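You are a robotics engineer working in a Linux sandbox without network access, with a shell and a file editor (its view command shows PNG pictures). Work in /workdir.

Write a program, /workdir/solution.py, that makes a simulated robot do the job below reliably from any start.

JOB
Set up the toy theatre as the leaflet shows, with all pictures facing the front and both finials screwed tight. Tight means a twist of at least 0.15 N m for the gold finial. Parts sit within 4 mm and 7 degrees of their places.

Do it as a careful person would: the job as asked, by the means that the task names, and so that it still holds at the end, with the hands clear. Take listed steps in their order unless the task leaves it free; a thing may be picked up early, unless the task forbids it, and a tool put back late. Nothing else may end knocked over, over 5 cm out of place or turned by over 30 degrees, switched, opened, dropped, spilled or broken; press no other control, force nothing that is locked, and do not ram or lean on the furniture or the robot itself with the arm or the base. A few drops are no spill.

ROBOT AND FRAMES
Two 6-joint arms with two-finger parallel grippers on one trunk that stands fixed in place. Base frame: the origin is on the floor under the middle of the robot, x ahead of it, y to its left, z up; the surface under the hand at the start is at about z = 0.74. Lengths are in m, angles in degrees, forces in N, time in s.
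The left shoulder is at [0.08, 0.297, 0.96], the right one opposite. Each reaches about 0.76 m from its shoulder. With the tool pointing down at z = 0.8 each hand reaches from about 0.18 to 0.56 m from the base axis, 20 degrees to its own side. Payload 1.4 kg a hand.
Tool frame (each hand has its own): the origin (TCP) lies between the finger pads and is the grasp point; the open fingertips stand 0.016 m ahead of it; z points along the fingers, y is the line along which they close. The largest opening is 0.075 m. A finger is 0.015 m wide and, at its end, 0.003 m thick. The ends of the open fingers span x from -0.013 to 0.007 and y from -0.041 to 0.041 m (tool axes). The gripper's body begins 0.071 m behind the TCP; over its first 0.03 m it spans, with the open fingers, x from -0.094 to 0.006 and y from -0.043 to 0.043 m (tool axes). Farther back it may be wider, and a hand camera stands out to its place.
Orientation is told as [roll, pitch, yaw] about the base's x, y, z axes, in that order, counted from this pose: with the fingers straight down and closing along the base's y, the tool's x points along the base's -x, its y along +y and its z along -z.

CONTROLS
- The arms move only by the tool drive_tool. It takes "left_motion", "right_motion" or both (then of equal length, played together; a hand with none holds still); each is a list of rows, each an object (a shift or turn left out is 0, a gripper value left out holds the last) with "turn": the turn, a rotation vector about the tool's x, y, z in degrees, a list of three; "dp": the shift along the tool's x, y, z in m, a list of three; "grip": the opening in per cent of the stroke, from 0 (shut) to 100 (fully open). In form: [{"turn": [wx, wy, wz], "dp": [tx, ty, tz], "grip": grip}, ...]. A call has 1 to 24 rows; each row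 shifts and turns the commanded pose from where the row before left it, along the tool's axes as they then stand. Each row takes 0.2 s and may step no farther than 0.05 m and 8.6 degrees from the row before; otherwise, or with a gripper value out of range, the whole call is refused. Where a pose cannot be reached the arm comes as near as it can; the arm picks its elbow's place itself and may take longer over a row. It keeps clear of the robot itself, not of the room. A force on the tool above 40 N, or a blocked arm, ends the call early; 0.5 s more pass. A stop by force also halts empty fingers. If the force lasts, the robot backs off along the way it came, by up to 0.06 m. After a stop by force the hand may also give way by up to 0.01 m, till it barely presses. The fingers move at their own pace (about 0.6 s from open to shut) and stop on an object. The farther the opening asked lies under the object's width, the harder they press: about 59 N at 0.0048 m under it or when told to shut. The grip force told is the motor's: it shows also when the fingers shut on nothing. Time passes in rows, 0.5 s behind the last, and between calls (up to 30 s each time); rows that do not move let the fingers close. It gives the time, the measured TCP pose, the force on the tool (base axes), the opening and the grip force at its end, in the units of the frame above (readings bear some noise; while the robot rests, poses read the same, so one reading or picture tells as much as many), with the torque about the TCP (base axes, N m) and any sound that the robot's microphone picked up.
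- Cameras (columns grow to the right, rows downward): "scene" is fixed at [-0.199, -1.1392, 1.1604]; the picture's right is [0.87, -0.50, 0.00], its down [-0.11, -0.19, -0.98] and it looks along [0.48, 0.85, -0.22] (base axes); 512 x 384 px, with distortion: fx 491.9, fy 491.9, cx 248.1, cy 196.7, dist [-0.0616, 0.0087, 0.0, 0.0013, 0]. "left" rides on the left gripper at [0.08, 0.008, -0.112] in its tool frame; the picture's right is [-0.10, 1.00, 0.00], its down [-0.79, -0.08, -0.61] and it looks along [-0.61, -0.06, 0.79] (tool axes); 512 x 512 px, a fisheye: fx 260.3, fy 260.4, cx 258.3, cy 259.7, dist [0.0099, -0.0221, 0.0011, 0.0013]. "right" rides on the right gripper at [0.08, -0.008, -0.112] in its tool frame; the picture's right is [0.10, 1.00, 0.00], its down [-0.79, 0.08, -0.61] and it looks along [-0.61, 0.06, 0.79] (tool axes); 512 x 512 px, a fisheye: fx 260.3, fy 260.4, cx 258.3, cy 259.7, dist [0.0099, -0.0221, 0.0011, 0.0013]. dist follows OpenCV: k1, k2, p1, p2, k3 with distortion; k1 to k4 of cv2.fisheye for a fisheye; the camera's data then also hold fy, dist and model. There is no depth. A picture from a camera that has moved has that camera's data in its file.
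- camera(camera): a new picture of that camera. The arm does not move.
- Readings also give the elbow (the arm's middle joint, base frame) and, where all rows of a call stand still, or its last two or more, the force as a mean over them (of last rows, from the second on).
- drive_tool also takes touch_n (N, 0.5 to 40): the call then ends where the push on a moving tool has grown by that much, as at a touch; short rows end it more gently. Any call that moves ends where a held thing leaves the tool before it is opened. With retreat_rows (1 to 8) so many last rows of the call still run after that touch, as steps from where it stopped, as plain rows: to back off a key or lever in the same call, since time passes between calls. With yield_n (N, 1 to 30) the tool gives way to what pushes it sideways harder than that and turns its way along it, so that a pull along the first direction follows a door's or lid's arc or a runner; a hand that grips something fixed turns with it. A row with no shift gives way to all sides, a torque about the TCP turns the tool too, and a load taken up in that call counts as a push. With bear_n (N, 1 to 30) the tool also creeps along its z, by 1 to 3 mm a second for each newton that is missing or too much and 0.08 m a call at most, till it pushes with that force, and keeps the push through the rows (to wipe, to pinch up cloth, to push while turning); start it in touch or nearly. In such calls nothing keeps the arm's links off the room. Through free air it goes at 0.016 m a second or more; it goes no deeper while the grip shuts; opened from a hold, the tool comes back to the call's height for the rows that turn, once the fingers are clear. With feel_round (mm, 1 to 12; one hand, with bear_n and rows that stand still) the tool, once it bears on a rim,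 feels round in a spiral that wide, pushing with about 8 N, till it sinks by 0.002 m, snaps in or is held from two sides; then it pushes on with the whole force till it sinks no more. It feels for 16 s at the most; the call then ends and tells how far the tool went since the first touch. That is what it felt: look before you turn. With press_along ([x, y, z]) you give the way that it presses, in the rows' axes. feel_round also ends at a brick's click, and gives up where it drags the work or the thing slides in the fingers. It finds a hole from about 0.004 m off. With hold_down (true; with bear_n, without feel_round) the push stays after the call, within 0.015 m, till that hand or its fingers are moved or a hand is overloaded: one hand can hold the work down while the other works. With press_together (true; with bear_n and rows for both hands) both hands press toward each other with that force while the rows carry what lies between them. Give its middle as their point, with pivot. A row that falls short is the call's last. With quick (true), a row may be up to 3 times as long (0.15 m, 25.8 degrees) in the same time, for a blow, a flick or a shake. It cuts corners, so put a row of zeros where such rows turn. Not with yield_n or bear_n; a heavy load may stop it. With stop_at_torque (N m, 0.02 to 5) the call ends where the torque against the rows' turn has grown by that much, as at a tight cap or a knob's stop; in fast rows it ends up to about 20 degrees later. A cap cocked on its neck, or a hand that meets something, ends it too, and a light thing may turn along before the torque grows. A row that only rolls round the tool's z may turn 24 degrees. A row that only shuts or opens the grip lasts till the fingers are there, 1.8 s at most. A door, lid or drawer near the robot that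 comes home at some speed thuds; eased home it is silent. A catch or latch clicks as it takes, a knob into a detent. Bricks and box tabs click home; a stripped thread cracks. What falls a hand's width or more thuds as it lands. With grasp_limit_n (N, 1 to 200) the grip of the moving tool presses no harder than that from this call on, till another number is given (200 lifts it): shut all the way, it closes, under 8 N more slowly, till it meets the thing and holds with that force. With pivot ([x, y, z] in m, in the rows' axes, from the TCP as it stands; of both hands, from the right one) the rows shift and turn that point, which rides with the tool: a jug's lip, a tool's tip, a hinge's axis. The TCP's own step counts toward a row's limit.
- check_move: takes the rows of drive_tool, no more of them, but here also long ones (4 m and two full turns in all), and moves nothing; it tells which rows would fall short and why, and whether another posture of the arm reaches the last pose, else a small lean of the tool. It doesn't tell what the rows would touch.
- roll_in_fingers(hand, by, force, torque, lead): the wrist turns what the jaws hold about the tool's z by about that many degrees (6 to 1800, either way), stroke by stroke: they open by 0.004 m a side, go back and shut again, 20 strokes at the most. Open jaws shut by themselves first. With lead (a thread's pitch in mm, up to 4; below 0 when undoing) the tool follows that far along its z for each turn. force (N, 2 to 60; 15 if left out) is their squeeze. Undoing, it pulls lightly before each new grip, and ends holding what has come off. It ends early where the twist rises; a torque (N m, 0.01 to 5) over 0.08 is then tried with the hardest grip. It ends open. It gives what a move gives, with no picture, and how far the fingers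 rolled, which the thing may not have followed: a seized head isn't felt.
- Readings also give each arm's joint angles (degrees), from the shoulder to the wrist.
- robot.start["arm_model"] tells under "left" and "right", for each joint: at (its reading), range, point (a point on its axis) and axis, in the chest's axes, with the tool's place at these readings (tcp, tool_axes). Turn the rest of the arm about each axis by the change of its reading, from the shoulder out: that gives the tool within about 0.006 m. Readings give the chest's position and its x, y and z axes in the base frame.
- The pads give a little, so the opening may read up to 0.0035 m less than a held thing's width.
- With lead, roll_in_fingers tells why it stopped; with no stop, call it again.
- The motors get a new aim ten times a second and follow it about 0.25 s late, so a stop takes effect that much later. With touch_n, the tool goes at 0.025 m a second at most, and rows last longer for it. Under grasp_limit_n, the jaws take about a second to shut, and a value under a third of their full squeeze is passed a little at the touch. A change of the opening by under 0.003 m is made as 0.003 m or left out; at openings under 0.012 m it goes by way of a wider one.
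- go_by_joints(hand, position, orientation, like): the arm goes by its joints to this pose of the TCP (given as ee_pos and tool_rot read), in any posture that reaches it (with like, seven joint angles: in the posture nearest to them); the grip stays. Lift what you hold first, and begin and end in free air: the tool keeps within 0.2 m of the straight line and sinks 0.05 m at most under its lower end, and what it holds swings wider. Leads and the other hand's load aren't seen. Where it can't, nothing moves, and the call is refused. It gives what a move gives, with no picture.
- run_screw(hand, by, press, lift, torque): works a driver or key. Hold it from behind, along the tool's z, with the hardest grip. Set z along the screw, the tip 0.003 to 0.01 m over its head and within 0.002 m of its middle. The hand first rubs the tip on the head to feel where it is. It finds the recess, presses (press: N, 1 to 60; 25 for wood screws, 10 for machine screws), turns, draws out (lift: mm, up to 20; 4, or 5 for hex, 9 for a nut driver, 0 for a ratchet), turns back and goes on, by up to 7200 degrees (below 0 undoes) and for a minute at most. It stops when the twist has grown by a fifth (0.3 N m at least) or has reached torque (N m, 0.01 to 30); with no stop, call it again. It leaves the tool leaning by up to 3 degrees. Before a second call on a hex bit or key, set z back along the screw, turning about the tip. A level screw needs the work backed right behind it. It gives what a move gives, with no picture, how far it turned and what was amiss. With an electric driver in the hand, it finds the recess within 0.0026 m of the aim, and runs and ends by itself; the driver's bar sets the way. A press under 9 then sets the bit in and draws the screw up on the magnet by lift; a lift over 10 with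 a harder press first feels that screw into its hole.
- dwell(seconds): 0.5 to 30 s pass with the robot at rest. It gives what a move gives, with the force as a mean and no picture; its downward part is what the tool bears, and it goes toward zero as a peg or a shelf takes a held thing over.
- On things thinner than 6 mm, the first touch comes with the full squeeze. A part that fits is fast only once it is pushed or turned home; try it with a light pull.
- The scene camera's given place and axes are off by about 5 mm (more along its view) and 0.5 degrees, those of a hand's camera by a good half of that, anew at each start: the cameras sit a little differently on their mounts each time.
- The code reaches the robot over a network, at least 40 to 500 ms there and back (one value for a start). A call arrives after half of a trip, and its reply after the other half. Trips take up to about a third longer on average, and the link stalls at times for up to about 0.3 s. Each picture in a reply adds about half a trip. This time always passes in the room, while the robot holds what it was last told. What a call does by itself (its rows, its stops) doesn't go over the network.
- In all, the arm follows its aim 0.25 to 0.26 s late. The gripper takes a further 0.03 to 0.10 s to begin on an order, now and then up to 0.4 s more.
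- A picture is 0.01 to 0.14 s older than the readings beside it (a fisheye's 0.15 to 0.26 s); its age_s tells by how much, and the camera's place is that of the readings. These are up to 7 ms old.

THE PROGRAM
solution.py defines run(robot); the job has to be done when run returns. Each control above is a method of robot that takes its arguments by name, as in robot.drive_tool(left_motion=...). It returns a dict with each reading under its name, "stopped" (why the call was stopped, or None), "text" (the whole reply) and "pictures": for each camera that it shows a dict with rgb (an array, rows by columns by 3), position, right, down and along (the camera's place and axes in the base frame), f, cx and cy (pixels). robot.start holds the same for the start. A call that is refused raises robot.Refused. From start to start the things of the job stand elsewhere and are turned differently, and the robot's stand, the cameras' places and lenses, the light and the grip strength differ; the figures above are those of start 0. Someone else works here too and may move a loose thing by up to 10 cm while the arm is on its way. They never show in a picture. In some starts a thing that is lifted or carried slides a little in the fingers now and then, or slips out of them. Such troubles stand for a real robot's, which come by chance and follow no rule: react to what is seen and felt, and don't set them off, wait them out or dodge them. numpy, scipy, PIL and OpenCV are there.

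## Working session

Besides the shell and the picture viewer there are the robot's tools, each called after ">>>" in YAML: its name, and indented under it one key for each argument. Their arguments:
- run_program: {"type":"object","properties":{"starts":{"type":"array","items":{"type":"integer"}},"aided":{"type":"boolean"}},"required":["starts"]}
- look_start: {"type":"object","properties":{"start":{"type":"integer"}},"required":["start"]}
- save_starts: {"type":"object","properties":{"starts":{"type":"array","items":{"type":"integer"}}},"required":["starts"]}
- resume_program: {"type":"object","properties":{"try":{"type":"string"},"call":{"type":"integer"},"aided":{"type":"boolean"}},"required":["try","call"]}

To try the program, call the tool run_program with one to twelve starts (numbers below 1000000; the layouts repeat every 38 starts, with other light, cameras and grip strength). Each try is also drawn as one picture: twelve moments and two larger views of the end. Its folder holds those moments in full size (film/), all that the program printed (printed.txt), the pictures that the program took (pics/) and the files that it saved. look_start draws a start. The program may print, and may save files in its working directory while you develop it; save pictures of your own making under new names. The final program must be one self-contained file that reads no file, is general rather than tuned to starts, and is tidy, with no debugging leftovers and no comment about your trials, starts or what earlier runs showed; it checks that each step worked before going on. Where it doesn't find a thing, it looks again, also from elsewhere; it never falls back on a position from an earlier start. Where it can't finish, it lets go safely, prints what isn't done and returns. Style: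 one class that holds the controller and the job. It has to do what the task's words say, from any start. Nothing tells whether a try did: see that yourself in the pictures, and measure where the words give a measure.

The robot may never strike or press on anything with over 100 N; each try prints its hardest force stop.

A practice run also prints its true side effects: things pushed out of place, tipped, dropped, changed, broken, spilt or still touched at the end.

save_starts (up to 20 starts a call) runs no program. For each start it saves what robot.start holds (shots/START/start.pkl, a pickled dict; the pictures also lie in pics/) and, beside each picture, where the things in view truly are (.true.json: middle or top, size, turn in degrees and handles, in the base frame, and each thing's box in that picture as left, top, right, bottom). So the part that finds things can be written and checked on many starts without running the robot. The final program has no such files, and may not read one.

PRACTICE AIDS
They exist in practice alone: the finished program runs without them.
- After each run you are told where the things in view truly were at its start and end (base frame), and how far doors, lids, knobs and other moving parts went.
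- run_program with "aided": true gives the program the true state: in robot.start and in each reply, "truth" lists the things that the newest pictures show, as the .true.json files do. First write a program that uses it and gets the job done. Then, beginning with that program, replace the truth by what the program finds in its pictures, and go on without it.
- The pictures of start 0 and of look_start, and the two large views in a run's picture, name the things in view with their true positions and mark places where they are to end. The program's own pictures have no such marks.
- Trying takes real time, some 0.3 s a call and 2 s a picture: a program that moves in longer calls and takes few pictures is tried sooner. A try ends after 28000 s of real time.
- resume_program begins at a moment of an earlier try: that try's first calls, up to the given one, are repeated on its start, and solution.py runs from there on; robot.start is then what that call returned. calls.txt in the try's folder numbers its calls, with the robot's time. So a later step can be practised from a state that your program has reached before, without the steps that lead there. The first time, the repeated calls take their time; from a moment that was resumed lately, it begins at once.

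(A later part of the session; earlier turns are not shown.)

```bash
cd /workdir && sed -n 820,1260p solution.py
```

```text
def stencil(model, rest):
    """Points that are seen from above on the resting model, their paints, and points on the floor around it."""
    skin = apply(rest, model.skin)
    pitch = max(2 * MM, np.sqrt(np.prod(np.ptp(skin, axis=0)[:2]) / 160))
    low, high = skin.min(0) - 3 * pitch, skin.max(0) + 3 * pitch
    grid = np.mgrid[low[0]:high[0]:pitch, low[1]:high[1]:pitch, 0:1].reshape(3, -1).T
    rays = unit(grid - 2 * Z)
    face, depth = cast(2 * Z, rays, apply(rest, model.faces))
    apart = cKDTree(skin[:, :2]).query(grid[:, :2])[0]
    rim = grid[(face < 0) & (apart > 5 * MM) & (apart < 5 * MM + 1.2 * pitch)]
    return (2 * Z + rays * depth[:, None])[face >= 0], model.paints[face[face >= 0]], rim[::len(rim) // 40 + 1]


def backdrop(view, nodes):
    """The view at half size: its colours, how well the known things explain them, and the points of these that it shows."""
    grid = np.mgrid[0:view.rgb.shape[0]:2, 0:view.rgb.shape[1]:2].transpose(1, 2, 0)[..., ::-1] + 0.0
    colours = view.rgb[::2, ::2]
    _, behind, depths = (each.reshape(grid.shape[:2]) for each in look_along(view, grid.reshape(-1, 2), nodes))
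    explained = np.max([likeness(colours, np.roll(behind, step, axis)) for step in (-1, 1) for axis in (0, 1)], 0)
    return Thing(view=view, colours=colours, explained=explained,
                 floors=world(view.eye)[:3, 3] + to_rays(view, grid) * depths[..., None],
                 clear=in_picture(view, grid) & (behind != PAINT['hand']) & (depths < 0.55))


def clues_to(model, back):
    """How much each spot of the view speaks for each paint of the model and, last, for the ground round it."""
    own = np.unique(model.paints)
    evidence = np.stack([(likeness(back.colours, paint) - back.explained) * back.clear for paint in own] + [0.0 * back.clear])
    evidence[own.size] = -np.maximum(evidence[np.flatnonzero(own != PAINT['board'])].max(0), 0)
    evidence = ndimage.gaussian_filter(evidence, (0, 0.8, 0.8))
    evidence[:, [0, -1]] = evidence[:, :, [0, -1]] = 0
    return Thing(view=back.view, paints=own, evidence=evidence)


def match(clues, poses, points, paints, rim):
    """How well the clues speak for a stencil at each of the poses."""
    layers = np.r_[np.searchsorted(clues.paints, paints), np.full(len(rim), clues.paints.size)]
    weights = np.r_[np.full(len(points), 1 / len(points)), np.full(len(rim), 0.8 / len(rim))]
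    cells = to_pixels(clues.view, apply(inverse(world(clues.view.eye)) @ poses, np.r_[points, rim])) / 2
    cells = np.clip(np.round(cells).astype(int), 0, np.array(clues.evidence.shape[:0:-1]) - 1)
    return clues.evidence[layers, cells[..., 1], cells[..., 0]] @ weights


def suggest(back, model, ups, turns, most):
    """Poses at which the model, lying on the known things, would explain colours that these don't explain."""
    clues, floors, origin = clues_to(model, back), back.floors, world(back.view.eye)[:3, 3]
    scored = []
    for up in ups:
        rest = resting(model, up)
        points, paints, rim = stencil(model, rest)
        main = np.bincount(paints, paints != PAINT['board']).argmax()
        anchors = points[paints == main]
        anchors = anchors[len(anchors) // 8::len(anchors) // 4 + 1]
        pitch = max(3 * MM, model.radius / 16)
        seeds = floors[(clues.evidence[np.searchsorted(clues.paints, main)] > 0.25) & (floors[..., 2] < TABLE_HEIGHT + 0.035)]
        seeds = seeds[thin_out(seeds[:, :2], pitch)][:, None]
        seeds = seeds + (origin - seeds) * anchors[:, 2:] / (origin[2] - seeds[..., 2:])
        for turn in turns if len(seeds) else ():
            middles = (seeds - anchors @ spin(turn * Z).T).reshape(-1, 3)
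            poses = pose(middles[thin_out(middles, pitch)], spin(turn * Z))
            scores = match(clues, poses, points, paints, rim)
            scored += [(scores[k], id(up), poses[k] @ rest) for k in np.argsort(-scores)[:4] if scores[k] > 0.1]
    chosen = []
    for score, kind, place in sorted(scored, key=lambda each: -each[0]):
        if len(chosen) < most and not any(kind == other and alike(model, place, taken, 0.5) for _, other, taken in chosen):
            chosen.append((score, kind, place))
    return [(score, place) for score, _, place in chosen]


def tumbles(backs, ground, model, upright):
    """The likeliest poses to which a flat model has tumbled from this upright one, staying in its own plane."""
    ys, origin = np.arange(-0.34, 0.34, 2 * MM), apply(upright, 4 * Z)
    rays = unit(apply(upright, np.outer(ys, Y)) - origin)
    depths = cast(origin, rays, np.concatenate([apply(world(node), node.model.faces) for node in ground]))[1]
    heights = np.maximum(origin[2] + rays[:, 2] * depths, TABLE_HEIGHT) - upright[2, 3]
    shifts, angles = np.mgrid[-0.21:0.21:0.006, 0:360:8].reshape(2, -1, 1)
    poses = pose(shifts * Y, spin(angles * DEG * X)) @ pose(-model.middle)
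    skins = apply(poses, model.skin[thin_out(model.skin, 6 * MM)])
    poses = upright @ shifted(poses, np.outer((np.interp(skins[..., 1], ys, heights) - skins[..., 2]).max(1), Z))
    scores = 0
    for back in backs:
        rest = resting(model, X if (inverse(upright) @ world(back.view.eye))[0, 3] > 0 else -X)
        scores += np.maximum(match(clues_to(model, back), poses @ inverse(rest), *stencil(model, rest)), 0)
    order = np.argsort(-scores)[:(scores > 0.15).sum()]
    return poses[order[thin_out(np.c_[shifts / 0.02, angles / 24][order], 1)[:3]]]


def alike(model, first, second, within):
    """Whether the model fills the same space at two poses, within this share of its size."""
    apart = cKDTree(apply(first, model.skin)).query(apply(second, model.skin[::8]))[0]
    return np.percentile(apart, 95) < within * (0.3 * model.radius + 0.015)


def shows(result, node, share=0.4):
    """Whether a fit found the node's outline, as far as the pictures should show it."""
    return result.count[node.name] < 25 or result.share[node.name] > share


def agreement(views, nodes, node):
    """How much of the node the pictures should show, and how well the colours match its paints at each spot."""
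    seen, matches = [], [np.zeros(1)]
    for view in views:
        pixels = project(view, apply(world(node), node.model.skin[::3]))
        pixels = pixels[thin_out(pixels, 3)]
        inside = pixels[in_picture(view, pixels)]
        owners, paints, _ = look_along(view, inside, nodes)
        own = (owners == [each is node for each in nodes].index(True)) & (paints != PAINT['unknown'])
        seen.append(own.sum() / len(pixels))
        if own.any():
            matches.append(likeness(sample(view.rgb, inside[None, own])[0], paints[own]))
    return max(seen), np.concatenate(matches)


def hover(nodes, points):
    """How far the points would have to sink to meet any of the nodes."""
    origin = points.mean(0) + 2 * Z
    depths = cast(origin, unit(points - origin), np.concatenate([apply(world(node), node.model.faces) for node in nodes]))[1]
    return (depths - length(points - origin)).min()


def weigh(views, nodes, model, place):
    """Fits the model to the views from this place on: how well it shows there (about 1 at best), and its pose then."""
    trial = frame('trial', None, place, model)
    for shift, turn, rounds in ((6, 8, 3), (2, 4, 2)):
        result = fit(views, nodes + [trial], [trial], [(trial, spread_about(trial, shift, turn))], rounds)
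        count, share = result.count['trial'], result.share['trial']
        if share < 0.2:
            return 0.0, trial.pose
    seen, colours = agreement(views, nodes + [trial], trial)
    skin = apply(trial.pose, model.skin)
    unlikely = 25 * max(0, TABLE_HEIGHT - skin[:, 2].min()) + 20 * np.clip(hover(nodes, skin[::5]) - 3 * MM, 0, 0.01)
    return share * count / (count + 8) + 0.6 * colours.mean() - 0.5 * max(0, 0.5 - seen) - unlikely, trial.pose


def sightings(backs, nodes, guide, ups):
    """The different poses at which the views seem to show the guide, with their scores."""
    views, turns = [back.view for back in backs], np.arange(0, 360, 10) * DEG
    guesses = [(*guess, back.view) for back in backs for guess in suggest(back, guide, ups, turns, 6)]
    found = []
    for worth, place, view in sorted(guesses, key=lambda each: -each[0])[:24]:
        sight = world(view.eye)[:3, 3] - apply(place, guide.middle)
        for raised in (place, shifted(place, 0.016 * sight / sight[2]))[:2 if worth > 0.3 else 1]:
            if not any(score > 1 and alike(guide, raised, taken, 0.15) for score, taken in found):
                found.append(weigh(views, nodes, guide, raised))
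    found.sort(key=lambda each: -each[0])
    return [(score, place) for k, (score, place) in enumerate(found)
            if score > 0.4 and not any(alike(guide, place, taken, 0.1) for _, taken in found[:k])]


def readings_of(views, nodes, part, place):
    """The scores and the poses of the likeliest ways in which the part can be turned at this place."""
    def colours(trial):
        return np.sum(np.minimum(agreement(views, nodes + [trial], trial)[1], 0.45) - 0.15)

    trials = [frame('trial', None, place @ mixup, part.model) for mixup in part.mixups]
    return [weigh(views, nodes, part.model, trial.pose) for trial in sorted(trials, key=colours)[-3:]]


def clash(first, first_place, second, second_place):
    """Whether two parts would fill the same space."""
    apart = cKDTree(apply(first_place, first.model.skin)).query(apply(second_place, second.model.skin))[0]
    return (apart < 4 * MM).sum() > 0.3 * min(len(first.model.skin), len(second.model.skin))


# ---------------------------------------------------------------- grips

PAD = MM * np.array([(-3, 14.5), (4, 14.5), (-7, 8), (3, 8), (-12, 1), (2, 1), (-14, -6), (0, -6)])  # tool x, z
EDGE_HOLDS = {  # where a cutout that lies flat has parallel edges: closing axis, width, middle (y, z)
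    'flower bank': [(2, 29, (0, 14.5)), (2, 26, (-55, 23))], 'creature': [(1, 43, (0, 26)), (1, 51, (0, 5))],
    'pine tree': [(1, 12, (0, 22)), (1, 45, (0, 29))], 'oak tree': [(1, 15, (0, 40)), (1, 68, (0, 78))],
    'tower': [(1, 28, (0, 45)), (1, 28, (0, 80))], 'mountain': [(2, 41, (56, 30)), (2, 61, (8, 30))], 'night sky': [],
}


def holds_of(part):
    """Where the part can be held (mm): closing axis, width, middles, how far past these the fingertips may go,
    an extra cost for a less sure hold, and whether the part is round there, about its z."""
    def hold(axis, width, middles, depths, cost=0, round_=False):
        return axis, width, np.array(middles), depths, cost, round_

    def line(x, y, *zs):
        return [(x, y, z) for z in zs]

    if part.kind == 'cutout':
        face = part.model.skin[part.model.skin[:, 0] < -1.9 * MM] * (0, 1, 1)
        face = face[np.argsort(-cKDTree(face).query_ball_point(face, 8 * MM, return_length=True), kind='stable')]
        return [hold(0, 4, face[thin_out(face, 0.006 + part.model.radius / 8)] / MM, [9])] + [
            hold(axis, width, [(0, *middle)], [1.5]) for axis, width, middle in EDGE_HOLDS[part.name]]
    if part.kind == 'post':
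        inward, heights, depths = -np.sign(part.place[1, 3]), (24, 50, 80, 110, 130), (2.5, 5.5, 11)
        column = [hold(0, 16, line(0, 0, *heights), depths), hold(1, 16, line(2, 0, *heights), [2.5])]
        ends = [hold(axis, 9.6, line(0, 0, 3.5), [3], 1) for axis in (0, 1)] + [hold(0, 6, line(0, 0, 156.5), [4], 1, True)]
        return column + ends + [hold(1, width, line(0, (width - 16) / 2 * inward, z), depths, 3.5)
                                for width, z in ((27.5, 26), (23, 58), (40.6, 133))]
    if part.kind == 'arch':
        ys = (-75, -45, -20, 0, 20, 45, 75)
        return [hold(0, 24, [(-2, y, 4) for y in ys], [4, 9]), hold(0, 4, [(-12, y, 21 - abs(y) / 5) for y in ys[2:5]], [7]),
                hold(2, 8, [(3, y, 4) for y in ys], [8])]
    return [hold(0, 24, line(0, 0, 8), [2.5], 0, True)]


def make_grips(part):
    """All poses of the tool, in the part's axes, in which it can hold the part, with their widths, costs and middles,
    and whether the part would roll into line between the fingers there."""
    tree, found = cKDTree(part.model.skin), []
    angles = np.arange(0, 360, 15)[:, None] * DEG
    for axis, width, middles, depths, cost, round_ in holds_of(part):
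        axes = spin(angles * np.eye(3)[axis]) @ np.roll(np.eye(3), axis - 1, 0)
        axes = np.concatenate([axes, axes * (-1, -1, 1)])
        if round_:
            axes = axes[axes[:, 2, 2] < (-0.45 if part.kind == 'finial' else 0.3)]
            axes = (spin(angles[:12 if part.kind == 'finial' else 24] * Z)[:, None] @ axes).reshape(-1, 3, 3)
        middles = np.repeat(middles, len(axes), 0).reshape(-1, len(axes), 3) * MM
        tools = np.concatenate([pose(middles + (depth - 16) * MM * axes[:, :, 2], axes).reshape(-1, 4, 4) for depth in depths])
        middles = np.tile(middles.reshape(-1, 3), (len(depths), 1))
        pads = [np.insert(PAD, 1, side * width * MM / 2, 1) for side in (1, -1)]
        touch = np.sort([(tree.query(apply(tools, pad), distance_upper_bound=2.3 * MM)[0] < 1).mean(1) for pad in pads], 0)
        touch = 0.6 * touch[0] + 0.4 * touch[1]
        some = np.flatnonzero(touch > (0.45 if width == 4 else 0))
        balls = gripper_balls((width + 5) * MM)
        some = some[(tree.query(apply(tools[some], balls[:, :3]), distance_upper_bound=0.04)[0] > balls[:, 3]
                     + np.where(balls[:, 2] < -0.055, 5 * MM, 0)).all(1)]
        strain = (length((tools[some, :3, 3] - part.model.middle) * (1, 1, 0.3)) / 0.075) ** 2 * max(1, len(part.model.skin) / 3200)
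        found.append((tools[some], np.full(len(some), width * MM), cost + 1.5 * (1 - touch[some]) ** 2 + strain,
                      middles[some], np.full(len(some), not round_ and cost < 2)))
    return Thing(**dict(zip(('poses', 'widths', 'costs', 'middles', 'rolls'), map(np.concatenate, zip(*found)))))


def shallow(grip):
    """The grip on a finial, raised if the fingertips reach down too near to its foot."""
    return shifted(grip, max(0, 5.5 * MM - apply(grip, 16 * MM * Z)[2]) * Z)


def handle_grips(hand):
    """The poses of the tool, in the board's axes, in which it can hold the handle on its side."""
    tilts = np.tile((0, -15, -30), 3)[:, None] * DEG
    axes = spin(tilts * Y) @ TOOL_DOWN
    middles = np.repeat([(x, HANDLE_Y * hand.side, -0.008) for x in (-0.07, -0.03, 0.01)], 3, 0)
    return Thing(poses=pose(middles - 0.013 * axes[:, :, 2], axes), widths=np.full(9, 0.0105), costs=-tilts[:, 0])


def shortlist(hand, grips, costs, most):
    """The cheapest of the hand's grips that differ from each other, as holds."""
    order = np.argsort(costs)[:np.isfinite(costs).sum()]
    tools = grips.poses[order]
    order = order[thin_out(np.c_[tools[:, :3, 3] / 0.04, 1.5 * tools[:, :3, 2], tools[:, :3, 1]], 1)]
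    return [Thing(hand=hand, index=k, pose=grips.poses[k], width=grips.widths[k]) for k in order[:most]]


def way_out(tools):
    """The direction in which open fingers leave these poses: backward and upward, without brushing what is between them."""
    return unit(0.7 * (Z - tools[..., :3, 1] * tools[..., 2:3, 1]) - tools[..., :3, 2])


def grip_costs(hand, part, grips, place, room, slack, skew=np.eye(4)):
    """What each grip costs with the part at this place, with the fingers opened by the slack on either side.

    The cost is infinite where the arm can't reach the grip, leave it and lift it, or has no room to."""
    tools = place @ skew @ grips.poses
    costs = np.full(len(tools), np.inf)
    near = np.flatnonzero((to_joints(hand, tools)[1] > -8 * DEG) & (tools[:, 2, 2] < 0.3))
    itself, margin = cKDTree(apply(place, part.model.skin)), min(2.5 * MM, slack - 2 * MM)
    for width in np.unique(grips.widths[near]):
        some = near[grips.widths[near] == width]
        out = way_out(tools[some])
        stops = np.array([shifted(tools[some], shift) for shift in (0, 0.016 * out, 0.04 * out, 0.025 * Z)])
        joints, spare = joints_for(hand, stops)
        spare, gaps, parting = spare.min(0), np.full(len(some), 1.0), np.zeros(len(some))
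        gripper = gripper_balls(min(width + 2 * slack, 0.075))
        for k in range(len(stops)):
            free = np.flatnonzero((spare > 2 * DEG) & (gaps > margin))
            middles, radii = arm_balls(hand, joints[k, free], stops[k, free], gripper)
            gaps[free] = np.minimum(gaps[free], gaps_in(room, middles, radii, 4 * MM))
            if k < 3:
                parting[free] = (itself.query(middles, distance_upper_bound=0.06)[0] - radii).min(1)
                gaps[free] *= parting[free] > 0.5 * MM
        long_way = np.where(joints_for(hand, shifted(tools[some], 0.08 * out))[1] > 2 * DEG, 0.6, 4) * (parting < 0.01)
        costs[some] = np.where((spare > 2 * DEG) & (gaps > margin), grips.costs[some] + 2.5 * np.exp(-spare / (6 * DEG))
                               + 3 * np.exp(-np.maximum(gaps, 0) / (4 * MM)) + long_way, np.inf)
    return costs


def holds_agree(first, second, model):
    """Whether each gripper, opened, can come straight to its hold on the model while the other has its own."""
    for still, moving in ((first, second), (second, first)):
        shut, opened = gripper_balls(still.width), gripper_balls(min(moving.width + 0.02, 0.075))
        middles = apply(moving.pose @ pose(-np.arange(0, 0.05, 0.015)[:, None] * Z), opened[:, :3])
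        if gaps_between(middles, opened[:, 3], (apply(still.pose, shut[:, :3])[None], shut[:, 3])).min() < 0.01:
            return False
        if (cKDTree(model.skin).query(middles[1:], distance_upper_bound=0.04)[0] < opened[:, 3]).any():
            return False
    return True


# ---------------------------------------------------------------- the controller and the job

DETOUR_COST = 2.0  # of a handover, and at least of any other extra move
FAIR_COST = 6.0  # a dearer plan is worth rearranging things for
FIRM_TWIST, ENOUGH_TWIST = 0.27, 0.2  # N m on a finial
FINIAL_OPENING = 0.036
THREAD_HEIGHT = 5.8 * MM  # how far a finial runs down its stud
SURVEYS = (  # stretches of the board and the table round it (x, y in mm): where things usually lie, then the rest
    (((-190, 60), (-420, -160)), ((-20, 190), (-420, -160)), ((-200, 60), (-200, 100)), ((-20, 170), (-200, 100))),
    (((-200, 30), (-200, 150)), ((-200, 150), (120, 420)), ((-150, 200), (-520, -300))),
    (((60, 200), (-200, 200)), ((-200, 150), (-420, -100)), ((-200, 150), (0, 350))),
)


class TheatreBuilder:
    def __init__(self, robot):
        self.robot = robot
        self.chance = np.random.default_rng(0)
        self.hands = [make_hand(name, robot.start) for name in ('left', 'right')]
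        self.left, self.right = self.hands
        self.board = frame('board', None, pose((0.6, 0, TABLE_HEIGHT + 24 * MM)), board_model())
        self.stage = frame('stage', self.board, pose(), stage_model())
        self.table = frame('table', self.board, pose(), table_model())
        self.leaflet = Thing(pose=pose((0.165, -0.05, -0.024)), half_width=0.34, evidence=60)
        self.parts = make_parts()
        self.setbacks = (RuntimeError, robot.Refused)
        self.optics = {}

    def other(self, hand):
        return self.right if hand is self.left else self.left

    def holder(self, part):
        return next((hand for hand in self.hands if hand.held is part), None)

    def nodes(self):
        return [self.board, self.stage, self.table] + [part for part in self.parts if part.parent is not None]

    # ------------------------------------------------------------ moving

    def call(self, control, **arguments):
        reply = getattr(self.robot, control)(**arguments)
        for hand in self.hands:
            take_readings(hand, reply)
        return reply

    def drive(self, hand, aims, **options):
        """Commands the hand through these poses; says whether it stopped short, by an option or at the end of its reach."""
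        rows = []
        for aim in aims:
            whole = twist_to(hand.aim, aim)
            for left in range(int(max(length(whole[:3]) / 0.048, length(whole[3:]) / (8.5 * DEG))) + 1, 0, -1):
                step = twist_to(hand.aim, aim) / left
                shift, turn = step[:3].round(4), (step[3:] / DEG).round(2)
                rows.append({'dp': shift.tolist(), 'turn': turn.tolist()})
                hand.aim = nudge(hand.aim, np.r_[shift, turn * DEG])
        for start in range(0, len(rows), 24):
            reply = self.call('drive_tool', **{hand.name + '_motion': rows[start:start + 24]}, **options)
            if reply['stopped'] or 'out of reach' in reply['text']:
                hand.aim, hand.adrift = hand.read, True
                if reply['stopped'] and not options:
                    raise RuntimeError(reply['stopped'])
                return True
        return False

    def reset_command(self, hand):
        """Commands the hand to where it stands, if a stop has left the command at a pose that isn't known exactly."""
        if hand.adrift:
            with suppress(self.robot.Refused):
                here = hand.read
                self.call('go_by_joints', **hand.posture)
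                hand.aim, hand.adrift = here, False

    def glide(self, hand, aim, step):
        """Moves the command along a straight line and lets the arm settle."""
        twist = twist_to(hand.aim, aim)
        count = int(max(length(twist[:3]) / step, length(twist[3:]) / (step * 4))) + 1
        self.drive(hand, nudge(hand.aim, np.r_[1:count + 1, count][:, None] / count * twist))

    def move(self, hand, goal, step=0.006):
        """Moves the tool along a straight line to a true pose, leading each joint by its friction."""
        joints, lags = joints_for(hand, goal)[0], lags_of(hand)
        pace = np.clip((joints - hand.joints) / (0.15 * DEG), -1, 1)
        self.glide(hand, to_links(hand, joints + pace * JOINT_LAGS + (1 - np.abs(pace)) * lags).tool, step)

    def settle(self, hand, goal):
        """Moves the tool a short way to a true pose, and makes up for it if it comes to rest beside that."""
        aim = goal
        for _ in range(3):
            miss = goal[:3, 3] - hand.tool.pose[:3, 3]
            if length(miss) < 1.5 * MM:
                break
            self.move(hand, aim, 0.004)
            aim = shifted(aim, 0.7 * np.clip(goal[:3, 3] - hand.tool.pose[:3, 3], -3 * MM, 3 * MM))

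    def sweep(self, hand, tools, **options):
        """Moves the tool through true poses that lie close together; says whether it stopped short."""
        joints = joints_for(hand, tools)[0]
        pace = np.clip(np.diff(joints, axis=0, prepend=hand.joints[None]) / (0.15 * DEG), -1, 1)
        aims = to_links(hand, joints + pace * JOINT_LAGS).tool
        return self.drive(hand, [*aims, aims[-1], aims[-1]], **options)

    def set_opening(self, hand, opening):
        rows = [{'grip': float(np.clip(opening / 0.075, 0, 1) * 100)}]
        for _ in range(2):
            if not self.call('drive_tool', **{hand.name + '_motion': rows})['stopped']:
                return
            hand.aim, hand.adrift = hand.read, True

    def room(self, without=()):
        """What the arms have to keep clear of; a cutout that is lost may still stand in its rack."""
        lost = [frame(part.name, self.board, part.homes[0], part.model) for part in self.parts
                if part.kind == 'cutout' and part.parent is None]
        skin = np.concatenate([apply(world(node), node.model.skin) for node in self.nodes() + lost
                               if not any(node is other for other in (self.table, self.left.held, self.right.held, *without))])
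        return Thing(board=self.board.pose, table=world(self.table), leaflet=self.leaflet,
                     things=cKDTree(skin[skin[:, 2] > TABLE_HEIGHT + 5 * MM], balanced_tree=False))

    def balls(self, hand):
        """Balls that fill the gripper and what it holds."""
        return gripper_balls(hand.opening, apply(inverse(hand.tool.pose) @ world(hand.held), hand.held.model.skin)
                             if hand.held else ())

    def body(self, hand):
        return arm_balls(hand, hand.joints[None], hand.tool.pose[None], self.balls(hand))

    def crossing(self, hand, tools):
        """How far the hand would reach across the other one at these poses."""
        return hand.side * (self.other(hand).tool.pose[1, 3] - tools[..., 1, 3])

    def route(self, hand, goal):
        """Joint angles along a free way to the true pose; None if there is none."""
        room, gripper, other = self.room(), self.balls(hand), self.body(self.other(hand))
        ends = np.array([hand.joints, joints_for(hand, goal)[0]])
        tips = true_tool(hand, ends)[:, :3, 3]

        def gaps(joints):
            balls = arm_balls(hand, joints, true_tool(hand, joints), gripper)
            return np.minimum(gaps_in(room, *balls), gaps_between(*balls, other) - 0.012)

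        end_gaps = gaps(ends)

        def free(joints):
            near = end_gaps + 0.3 * cdist(true_tool(hand, joints)[:, :3, 3], tips) - 1.5 * MM
            return gaps(joints) > np.minimum(0.02, near.min(1))

        wander = np.linspace(0.04, 0.2, 900)[:, None]
```

```bash
cd /workdir && sed -n 1260,1700p solution.py
```

```text
        wander = np.linspace(0.04, 0.2, 900)[:, None]
        tools = true_tool(hand, ends[0] + np.clip(self.chance.uniform(-0.4, 1.4, wander.shape), 0, 1) * (ends[1] - ends[0]))
        tools = nudge(tools, self.chance.normal(0, 3 * wander * (0, 0, 0, 1, 1, 1)))
        tools[:, :3, 3] += self.chance.normal((-0.3, 0, 1), 0.7, (len(tools), 3)) * wander
        stops, spare = joints_for(hand, tools)
        return connect(ends, stops[spare > 3 * DEG], free, self.chance)

    def follow(self, hand, way):
        """Takes the arm through these joint angles, starting and ending gently; says whether it stopped short."""
        steps = twist_to(*(to_links(hand, joints).tool for joints in (way[:-1], way[1:])))
        rows = np.r_[0, np.cumsum(np.max([length(steps[:, :3]) / 0.04, length(steps[:, 3:]) / (7.5 * DEG),
                                          np.abs(np.diff(way, axis=0)).max(1) / (9 * DEG)], 0) + 1e-9)]
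        count = int(rows[-1]) + 3
        pace = np.minimum(1, 0.38 * np.minimum(np.arange(count) + 1, count - np.arange(count)))
        joints = np.array([np.interp(np.cumsum(pace) / pace.sum() * rows[-1], rows, angles) for angles in way.T]).T
        return self.drive(hand, to_links(hand, joints).tool)

    def travel(self, hand, goal):
        """Takes the tool round all known things to a true pose; says whether there is a way."""
        for _ in range(2):
            way = self.route(hand, goal)
            if way is None:
                return False
            if not self.follow(hand, way):
                break
        if length(hand.tool.pose[:3, 3] - goal[:3, 3]) > 0.03:
            raise RuntimeError(f'the {hand.name} hand is held up on its way')
        self.reset_command(hand)
        return True

    # ------------------------------------------------------------ looking

    def view_of(self, hand, picture):
        blinds = [node for each in self.hands for node in (each.tool, *each.fingers)]
        self.optics[hand.name] = view = make_view(picture, hand.eye, blinds)
        view.hand = hand
        return view

    def snap(self, hand):
        return self.view_of(hand, self.robot.camera(camera=hand.name)['pictures'][hand.name])

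    def align(self, views, loose=(), stage_doubt=(0.5, 0.2)):
        """Fits the hands that took the views, the stage and the loose nodes (node, uncertainty) to the pictures.

        The result tells whether the pictures bore the fit out; if not, nothing is changed."""
        free = [(view.hand.tool, tool_doubt(view.hand)) for view in views] + [(self.stage, spread_flat(*stage_doubt)), *loose]
        before = [node.pose for node, _ in free]
        wanted = [self.board, self.stage] + [node for node, _ in loose if node is not self.board]
        result = fit(views, self.nodes(), wanted, free)
        result.good = all(count > 80 and share > 0.45 for count, share in result.by_view)
        if not result.good:
            for (node, _), place in zip(free, before):
                node.pose = place
            return result
        for k, view in enumerate(views):
            own = slice(6 * k, 6 * k + 6)
            learn_errors(view.hand, free[k][1], result.values[own], result.covariance[own, own])
        return result

    def keep(self, view):
        """The view as it stays when the hands move on."""
        return Thing(**{**vars(view), 'eye': frozen(view.eye), 'blinds': [frozen(node) for node in view.blinds]})

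    def aim(self, hand, points, distance, elevation, apart=(), avoid=()):
        """Takes the hand to where its camera sees the points from about this distance and elevation.

        It prefers directions that differ from those of the cameras 'apart', and leaves room for the arms 'avoid'."""
        target = points.mean(0)
        azimuths, slopes, rolls, ups, sides = self.chance.uniform((-150, 15, -70, 8, -25), (150, 85, 70, 42, 25), (9000, 5)).T * DEG
        ranges = distance * (1 + self.chance.random(len(slopes)) ** 2)
        sights = spin(azimuths[:, None] * Z) @ spin(slopes[:, None] * Y)
        cameras = pose(target - ranges[:, None] * sights[:, :, 0], sights @ spin(rolls[:, None] * X)
                       @ spin(sides[:, None] * Z - ups[:, None] * Y) @ np.c_[Y, Z, X])
        tools = cameras @ inverse(hand.eye.pose)
        joints, spare = joints_for(hand, tools)
        costs = (((slopes - elevation) / (25 * DEG)) ** 2 + (np.hypot(ups - 22 * DEG, sides) / (25 * DEG)) ** 2
                 + 0.3 * np.abs(rolls) + 4 * np.log(ranges / distance) + 1.5 * length((joints - hand.joints) * JOINT_LEVERS)
                 + 30 * np.maximum(self.crossing(hand, tools), 0))
        for place in apart:
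            costs += 2.5 * np.exp(-(length(sights[:, :, 0] - unit(target - place)) / 0.6) ** 2)
        order = np.argsort(costs)
        order = order[spare[order] > 5 * DEG]
        room, gripper, resting_at, offers = self.room(), self.balls(hand), hand.tool.pose, []
        lens = self.optics[hand.name]
        for some in np.split(order, range(30, len(order), 30)):
            if len(some) == 0 or len(offers) > 2 and costs[some[0]] > sorted(offers)[0][0]:
                break
            balls = arm_balls(hand, joints[some], tools[some], gripper)
            gaps = np.min([gaps_in(room, *balls)] + [gaps_between(*balls, arm) - 0.025
                                                      for arm in (self.body(self.other(hand)), *avoid)], 0)
            for k in some[gaps > 0.024]:
                hand.tool.pose = tools[k]
                pixels = project(lens, points)
                depths = look_along(lens, pixels, self.nodes())[2]
                seen = in_picture(lens, pixels, 15) & (depths > length(points - cameras[k, :3, 3]) - 0.025)
                offers.append((costs[k] + 6 * (1 - seen.mean()), k))
        hand.tool.pose = resting_at
        return any(self.travel(hand, tools[k]) for _, k in sorted(offers)[:3])

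    def look(self, hands, loose=()):
        """Takes pictures and fits the scene to them; a fit that fails is tried again with more doubt."""
        for stage_doubt in ((0.5, 0.2), (3.5, 1.2), (8, 3), (20, 8)):
            views = [self.snap(hand) for hand in hands]
            result = self.align(views, loose, stage_doubt)
            if result.good:
                break
            for hand in hands:
                hand.doubts = hand.doubts + np.diag(ERROR_SIZES ** 2) / 4
        result.views = [self.keep(view) for view in views]
        if result.good and not shows(result, self.stage):
            self.refit(self.stage, result, world(self.stage), spread_flat(15, 8), 0.25)
        return result

    def refit(self, node, result, guess, doubt, margin, least=0.0):
        """Fits the node alone to the result's views from this pose on.

        It stays there if the share of its outline that is found grows by the margin, and to the least share at least."""
        name, before, node.pose = node.name, node.pose, inverse(world(node.parent)) @ guess
        trial = fit(result.views, self.nodes(), [node], [(node, doubt)])
        if trial.share[name] > max(least, result.share[name] + margin) and trial.count[name] > max(25, 0.7 * result.count[name]):
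            result.share[name], result.count[name] = trial.share[name], trial.count[name]
        else:
            node.pose = before

    # ------------------------------------------------------------ finding things

    def board_in(self, view, hints):
        """The board's pose in the axes of the tool that took the view; None if the view doesn't show it."""
        floor = frame('floor', None, pose(TABLE_HEIGHT * Z), shape(box((150, 900), (-700, 700), (5, 6), 'table', exact=False)))
        patch = shape(box((-84, 84), (-114, 114), (0, 18), 'red', 'wood'), box((-120, 120), (-150, 150), (0, 0.1), 'board'))
        places = suggest(backdrop(view, [floor]), patch, [Z], np.arange(-30, 31, 6) * DEG, 2)
        tool, offers = view.hand.tool, [(0, None)]
        for guess in [place @ pose(18 * MM * Z) for _, place in places] + hints:
            with supposing((self.board, None, guess), (self.stage, self.board, pose()), (tool, None, tool.pose)):
                for doubt in (2, 1, 0.5):
                    free = [(tool, min(doubt, 1) * tool_doubt(view.hand)), (self.board, doubt * spread_flat(12, 2.5))]
                    result = fit([view], self.nodes(), [self.board, self.stage], free)
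                if result.share['stage'] > 0.5 and result.share['board'] > 0.45:
                    offers.append((result.by_view[0][1], inverse(tool.pose) @ self.board.pose))
        return max(offers, key=lambda offer: offer[0])[1]

    def lock_on_board(self, views):
        """Finds the board in each view, and lets the hands share what they disagree by; returns how many saw it."""
        def level(values):
            return pose((*values[:2], self.board.pose[2, 3]), spin(values[2] * Z))

        def errors(values):
            return [np.linalg.solve(tool_doubt(hand), twist_to(hand.tool.pose, level(values) @ inverse(place)))
                    for hand, place in seen.values()]

        seen, hints = {}, []
        for view in (*views, views[0]):
            place = None if view.hand.name in seen else self.board_in(view, hints)
            if place is not None:
                seen[view.hand.name] = view.hand, place
                values = least_squares(lambda values: np.concatenate(errors(values)), (0.45, 0, 0)).x
                hints = [level(values + (0, 0, turn * DEG)) for turn in (0, -5, 5)]
        if seen:
            for (hand, _), error in zip(seen.values(), errors(values)):
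                learn_errors(hand, tool_doubt(hand), error, 0.1 * np.eye(6))
                hand.tool.pose = true_tool(hand, hand.joints)
            self.board.pose = level(values)
        return len(seen)

    def find_board(self):
        """Finds the board in the first pictures, or else in new ones; the table stays where it is from then on."""
        views = [self.view_of(hand, self.robot.start['pictures'][hand.name]) for hand in self.hands]
        for view in views:
            fit([view], view.hand.fingers, view.hand.fingers, [(view.eye, spread(3, 0.3))])
        if self.lock_on_board(views) < 2:
            self.seek_board()
        self.table.parent, self.table.pose = None, self.board.pose

    def seek_board(self):
        """Looks for the board with both hands from above."""
        counts = []
        for x, y in ((0.33, 0.2), (0.38, 0.14), (0.27, 0.3)):
            for hand in self.hands:
                self.shut_idle(hand)
                self.travel(hand, pose((x, y * hand.side, TABLE_HEIGHT + 0.26), spin(-15 * DEG * Y) @ TOOL_DOWN))
            counts.append(self.lock_on_board([self.snap(hand) for hand in self.hands]))
            if counts[-1] == 2:
                return
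        if not any(counts):
            raise RuntimeError("the board with the stage isn't found")

    def find_leaflet(self, views):
        """Narrows the room that is kept for the leaflet behind the board down to where the views show it."""
        for y, turn in np.mgrid[-150:51:100, -9:10:9].reshape(2, -1).T:
            trial = frame('trial', self.table, pose(MM * np.array([195 + 2 * abs(turn), y, -24]), spin(turn * DEG * Z)), leaflet_model())
            result = fit(views, self.nodes() + [trial], [trial], [(trial, spread_flat(25, 4))], 4)
            evidence = (result.share['trial'] - 0.3) * result.count['trial']
            if evidence > self.leaflet.evidence:
                self.leaflet = Thing(pose=trial.pose, half_width=0.22, evidence=evidence)

    def locate(self, parts, views):
        """Puts these parts where the views show them; returns those that they don't show."""
        usual = [(part, self.board.pose @ home) for part in parts for home in part.homes]
        last = [(part.guide, world(part)) for part in parts if part.parent is not None]
        for part in parts:
            part.parent = None
        known, missing = self.nodes(), list(parts)
        backs = [backdrop(view, known) for view in views]
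        for part in parts:
            if part.kind == 'cutout':
                usual += [(part, place) for upright in (world(self.stage) @ part.place, self.board.pose @ part.homes[0])
                          for place in tumbles(backs, [self.board, self.stage], part.model, upright)]
        offers = [(*weigh(views, known, part.model, place), part) for part, place in usual]
        for first in {id(part.guide): part for part in parts}.values():
            seen = [weigh(views, known, guide, place) for guide, place in last if guide is first.guide]
            for _, place in seen + sightings(backs, known, first.guide, first.ups)[:8]:
                offers += [(*reading, part) for part in parts if part.guide is first.guide
                           for reading in readings_of(views, known, part, place)]
        while offers:
            score, place, part = max(offers, key=lambda offer: offer[0])
            if score < 0.75:
                break
            if part.kind == 'finial' and place[2, 2] > 0.9:
                place = pose(place[:3, 3])
            part.parent = self.board if over_board(apply(inverse(self.board.pose) @ place, part.model.middle), 0) else self.table
            part.pose = inverse(part.parent.pose) @ place
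            missing.remove(part)
            offers = [(*weigh(views, self.nodes(), other.model, there), other)
                      if worth > 0.55 and length(there[:3, 3] - place[:3, 3]) < part.model.radius + other.model.radius
                      else (worth, there, other) for worth, there, other in offers
                      if other is not part and not clash(part, place, other, there)]
        return missing

    def scan(self, xs, ys, apart):
        """A view of this stretch of the board (mm) from another side than the views 'apart'; or none."""
        points = apply(self.board.pose, np.mgrid[xs[0]:xs[1]:5j, ys[0]:ys[1]:5j, -15:0:1j].reshape(3, -1).T * MM)
        for hand in sorted(self.hands, key=lambda hand: (hand.held is not None, hand.side * (-100 - np.mean(ys)))):
            self.shut_idle(hand)
            if self.aim(hand, points, 0.3, 65 * DEG, [view.eye.pose[:3, 3] for view in apart]):
                result = self.look([hand])
                return result.views if result.good else []
        return []

    def search(self, parts, near=()):
        """Finds these parts: it looks round the points 'near', and at more and more of the table."""
        views = []
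        first = [(around(x, 110), around(y, 110)) for x, y, _ in apply(inverse(self.board.pose), np.reshape(near, (-1, 3))) / MM]
        for stretches in ((*first, *SURVEYS[0]), (*first, *SURVEYS[1]), SURVEYS[2]):
            for xs, ys in stretches:
                views += self.scan(xs, ys, views)
            if not views:
                self.seek_board()
                continue
            self.find_leaflet(views)
            parts = self.locate(parts, views)
            if not parts:
                break

    def scattered(self):
        """The parts that are still to be installed and don't stand in racks."""
        return [part for part in self.parts if part.kind != 'cutout' and not part.done]

    # ------------------------------------------------------------ choosing holds

    def target(self, part):
        """The part's place on the stage; for a part that other parts bear, as these stand."""
        strays = np.array([apply(bearer.pose @ inverse(bearer.place) @ part.place, foot) - apply(part.place, foot)
                           for bearer, foot in zip(part.bearers, part.feet) if bearer.parent is self.stage] or [0 * Z])
        slant = (strays[-1, 0] - strays[0, 0]) / 0.2
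        return world(self.stage) @ shifted(part.place, strays.mean(0) * (1, 1, 0)) @ turned(slant * Z)

    def stroke(self, hand, part, grip):
        """The longest clockwise turn, in steps, through which the hand can take the finial on its stud with this grip."""
        turns = turned(-np.arange(0, 720, 6)[:, None] * DEG * Z)
        tools = self.target(part) @ turns @ shallow(grip)
        joints, spare = joints_for(hand, tools)
        free = (spare > 4 * DEG) & (joints_for(hand, shifted(tools, 0.025 * Z))[1] > 2 * DEG)
        balls = arm_balls(hand, joints[free], tools[free], gripper_balls(FINIAL_OPENING))
        free[free] = gaps_in(self.room([part]), *balls, 4 * MM) > 1.5 * MM
        runs = ndimage.label(free)[0]
        return turns[free & (runs == np.bincount(runs, free).argmax())]

    def goal_costs(self, hand, part, grips):
        place = self.target(part)
        slants = np.arccos(np.clip(-(place @ grips.poses)[:, 2, 2], -1, 1))
        if part.kind != 'finial':
            return grip_costs(hand, part, grips, place, self.room([part]), 4.5 * MM) + (slants / (50 * DEG)) ** 2
        _, firsts, kinds = np.unique(np.round(grips.poses[:, 2, :3], 2), return_index=True, return_inverse=True, axis=0)
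        steps = np.array([len(self.stroke(hand, part, grip)) for grip in grips.poses[firsts]])[kinds.ravel()]
        return np.where((steps > 12) & (slants < 50 * DEG), grips.costs + 50 / (steps + 1) + (slants / (25 * DEG)) ** 2, np.inf)

    def source_costs(self, hand, part, grips):
        """What each grip costs where the part lies, and the best approach to it: the fingers' slack and their skew.

        A long part that lies loose rolls into line as skewed fingers shut."""
        loose = part.kind in ('post', 'arch') and world(part)[2, 2] < 0.93
        ways = [(7 * MM, 0, 0), (3 * MM, 0, 2)] + [(7 * MM, angle * DEG, (angle / 18) ** 2) for angle in (-12, 12, -24, 24) if loose]
        slacks, angles, _ = np.transpose(ways)
        rolls = turned(np.outer(angles, Z if part.kind == 'post' else Y))
        skews, room = pose(grips.middles) @ rolls[:, None] @ pose(-grips.middles), self.room([part])
        costs = np.array([grip_costs(hand, part, grips, world(part), room, slack, skew) + np.where(grips.rolls | (angle == 0), extra, np.inf)
                          for skew, (slack, angle, extra) in zip(skews, ways)])
        return costs.min(0), [(slacks[way], skews[way, k]) for k, way in enumerate(costs.argmin(0))]

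    def meeting(self, part, giver, taker):
        """A pose in the air at which the part can pass from one hold to the other; None if there is none."""
        if part.kind == 'finial' or not holds_agree(giver, taker, part.model):
            return None
        axes = Rotation.random(12000, random_state=self.chance).as_matrix()
        spot = np.array([min(0.36, self.board.pose[0, 3] - 0.12), self.board.pose[1, 3] / 2, TABLE_HEIGHT + 0.13])
        strays = self.chance.normal((0, 0, 0.03), (0.04, 0.06, 0.04), (len(axes), 3))
        places = pose(spot + strays - axes @ (giver.pose[:3, 3] + taker.pose[:3, 3]) / 2, axes)
        costs = length(strays) / 0.1
        for hold in (giver, taker):
            spare = to_joints(hold.hand, places @ hold.pose)[1]
            costs += np.where(spare > 10 * DEG, 3 * np.exp(-np.abs(spare) / (15 * DEG)), np.inf)
        room = self.room([part])
        for k in np.argsort(costs)[:min(25, np.isfinite(costs).sum())]:
            arms, gaps = [], []
            for hold in (giver, taker):
                tools = places[k] @ hold.pose @ pose(np.array([0 * Z, -0.05 * Z]))
                joints, spare = joints_for(hold.hand, tools)
                load = apply(inverse(hold.pose), part.model.skin)
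                gaps += [gaps_in(room, *arm_balls(hold.hand, joints, tools, gripper_balls(hold.width + 0.02, load))) - 0.02,
                         spare - 5 * DEG]
                arms.append(arm_balls(hold.hand, joints, tools, PALM_BALLS))
            if np.min(gaps) > 0 and min(gaps_between(*arms[0], arms[1]).min(), gaps_between(*arms[1], arms[0]).min()) > 0.015:
                return places[k]

    def plan(self, part):
        """The cheapest chain of holds that takes the part to the stage, and the poses at which it changes hands."""
        grips = part.grips
        ends = {hand.name: self.goal_costs(hand, part, grips) for hand in self.hands}
        firsts = []
        for hand in self.hands:
            if hand.held is part:
                now = Thing(poses=inverse(part.pose)[None], widths=np.array([hand.width]), costs=np.zeros(1))
                firsts.append((shortlist(hand, now, now.costs, 1)[0], 0, self.goal_costs(hand, part, now)[0]))
            elif part is not self.other(hand).held:
                costs, approaches = self.source_costs(hand, part, grips)
                for hold in shortlist(hand, grips, costs, 10) + shortlist(hand, grips, costs + ends[hand.name], 2):
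                    hold.slack, hold.skew = approaches[hold.index]
                    firsts.append((hold, costs[hold.index], ends[hand.name][hold.index] - grips.costs[hold.index]))
        lasts = {hand.name: shortlist(hand, grips, ends[hand.name], 12) for hand in self.hands}
        middles = {hand.name: shortlist(hand, grips, grips.costs + self.chance.random(len(grips.costs)), 40) for hand in self.hands}
        chains = []
        for first, cost, rest in firsts:
            own, other = first.hand.name, self.other(first.hand).name
            chains.append((cost + rest, [first]))
            chains += [(cost + DETOUR_COST + ends[other][last.index], [first, last]) for last in lasts[other]]
            chains += [(cost + 2 * DETOUR_COST + grips.costs[middle.index] + ends[own][last.index], [first, middle, last])
                       for middle in middles[other] for last in lasts[own][:4]]
        meetings = {}
        for cost, holds in sorted(chains, key=lambda chain: chain[0]):
            if cost == np.inf:
                break
            for giver, taker in zip(holds, holds[1:]):
                if (id(giver), id(taker)) not in meetings:
                    meetings[id(giver), id(taker)] = self.meeting(part, giver, taker)
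                taker.meeting = meetings[id(giver), id(taker)]
                if taker.meeting is None:
                    break
            else:
                return cost, holds
        return np.inf, []

    def outlook(self, part):
        """What the part will cost to install once the parts before it stand on the stage."""
        with supposing(*[(each, self.stage, each.place) for each in self.parts[:self.parts.index(part)]
                         if each.parent is not self.stage and not each.kind == part.kind == 'finial']):
            return self.plan(part)[0]

    def free_spots(self, part, ups):
        """Poses in which the part can rest on the board, clear of other things; those near its place come first."""
        spots = pose(self.chance.uniform((-0.17, -0.36, -0.018), (0.12, 0.36, -0.018), (9000, 3)),
                     spin(self.chance.integers(12, size=(9000, 1)) * 30 * DEG * Z))
        spots = spots @ np.resize([resting(part.model, up) for up in ups], spots.shape)
        skins = apply(spots, part.model.skin[thin_out(part.model.skin, 0.01)])
        inside = over_board(skins, 5 * MM).all(1)
        gaps = self.room([part]).things.query(apply(self.board.pose, skins[inside]), distance_upper_bound=0.1)[0].min(1)
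        spots = spots[inside][gaps > 9 * MM]
        spots = spots[np.argsort(length(spots[:, :2, 3] - part.place[:2, 3]) - 6 * np.minimum(gaps[gaps > 9 * MM], 0.035))]
        sides = spots[:, :3, 0] * (part.kind != 'finial')
        return self.board.pose @ spots[thin_out(np.c_[spots[:, :2, 3] / 0.04, sides], 1)]

    def shelf(self, part):
        """The best way to put the part aside: what that and installing it from there cost, the hold and the spot."""
        offers, room, spots = [], self.room([part]), self.free_spots(part, part.rests)[:60]
        for hand in self.hands:
            takes, approaches = self.source_costs(hand, part, part.grips)
            some = np.argsort(takes)[:min(400, np.isfinite(takes).sum())]
            grips = Thing(poses=part.grips.poses[some], widths=part.grips.widths[some], costs=takes[some])
            for spot in spots if len(some) else ():
                costs = grip_costs(hand, part, grips, spot, room, 7 * MM)
                if costs.min() < np.inf:
                    hold = shortlist(hand, grips, costs, 1)[0]
                    hold.slack, hold.skew = approaches[some[hold.index]]
                    offers.append((costs.min() + 10 * length(spot[:2, 3] - self.target(part)[:2, 3]), costs.min(), hold, spot))
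        ways = []
        for _, cost, hold, spot in sorted(offers, key=lambda offer: offer[0])[:12]:
            with supposing((part, self.board, inverse(self.board.pose) @ spot)):
                ways.append((cost + self.outlook(part), hold, spot))
            if sum(way[0] < np.inf for way in ways) == 4:
                break
        return min(ways, key=lambda way: way[0], default=(np.inf, None, None))

    def swung(self, hand, pull):
        """The board's pose once this hand has pulled its handle so far: it swings about the other handle."""
        pivot = pose(-hand.side * HANDLE_Y * Y)
        return self.board.pose @ pivot @ turned(hand.side * pull / (2 * HANDLE_Y) * Z) @ inverse(pivot)

    def pulled(self, hand):
        """How much nearer to the robot the handle on this side is than it was at first."""
        return -apply(inverse(self.table.pose) @ self.board.pose, hand.side * HANDLE_Y * Y)[0]

    # ------------------------------------------------------------ handling

    def shut_idle(self, hand):
        if hand.held is None and hand.opening > 2 * MM:
            self.set_opening(hand, 0)

    def park(self, hand):
        """Takes the hand out of the way to its own side; says whether it got there."""
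        spots = [pose((x, y * hand.side, TABLE_HEIGHT + z), TOOL_DOWN) for x, y, z in ((0.27, 0.36, 0.23), (0.22, 0.45, 0.2))]
        if any(self.travel(hand, spot) for spot in spots):
            return True
        self.withdraw(hand)
        return any(self.travel(hand, spot) for spot in spots)

    def reach(self, hand, goal):
        """Takes the tool to a true pose; the other hand makes way if it has to."""
        other = self.other(hand)
        there = arm_balls(hand, joints_for(hand, goal[None])[0], goal[None], self.balls(hand))
        if other.held is None and (self.crossing(hand, goal) > 0 or gaps_between(*there, self.body(other))[0] < 0.04):
            self.park(other)
        if self.travel(hand, goal):
            return
        if other.held is None:
            self.park(other)
        if not any(self.travel(hand, goal) for _ in range(2)):
            raise RuntimeError(f'the {hand.name} hand finds no free way')

    def standoff(self, hand, goal, way):
        """How far the tool has to go from this pose in this direction to be clear of everything."""
        distances = np.arange(0.03, 0.125, 0.01)
        tools = shifted(goal, distances[:, None] * way)
```

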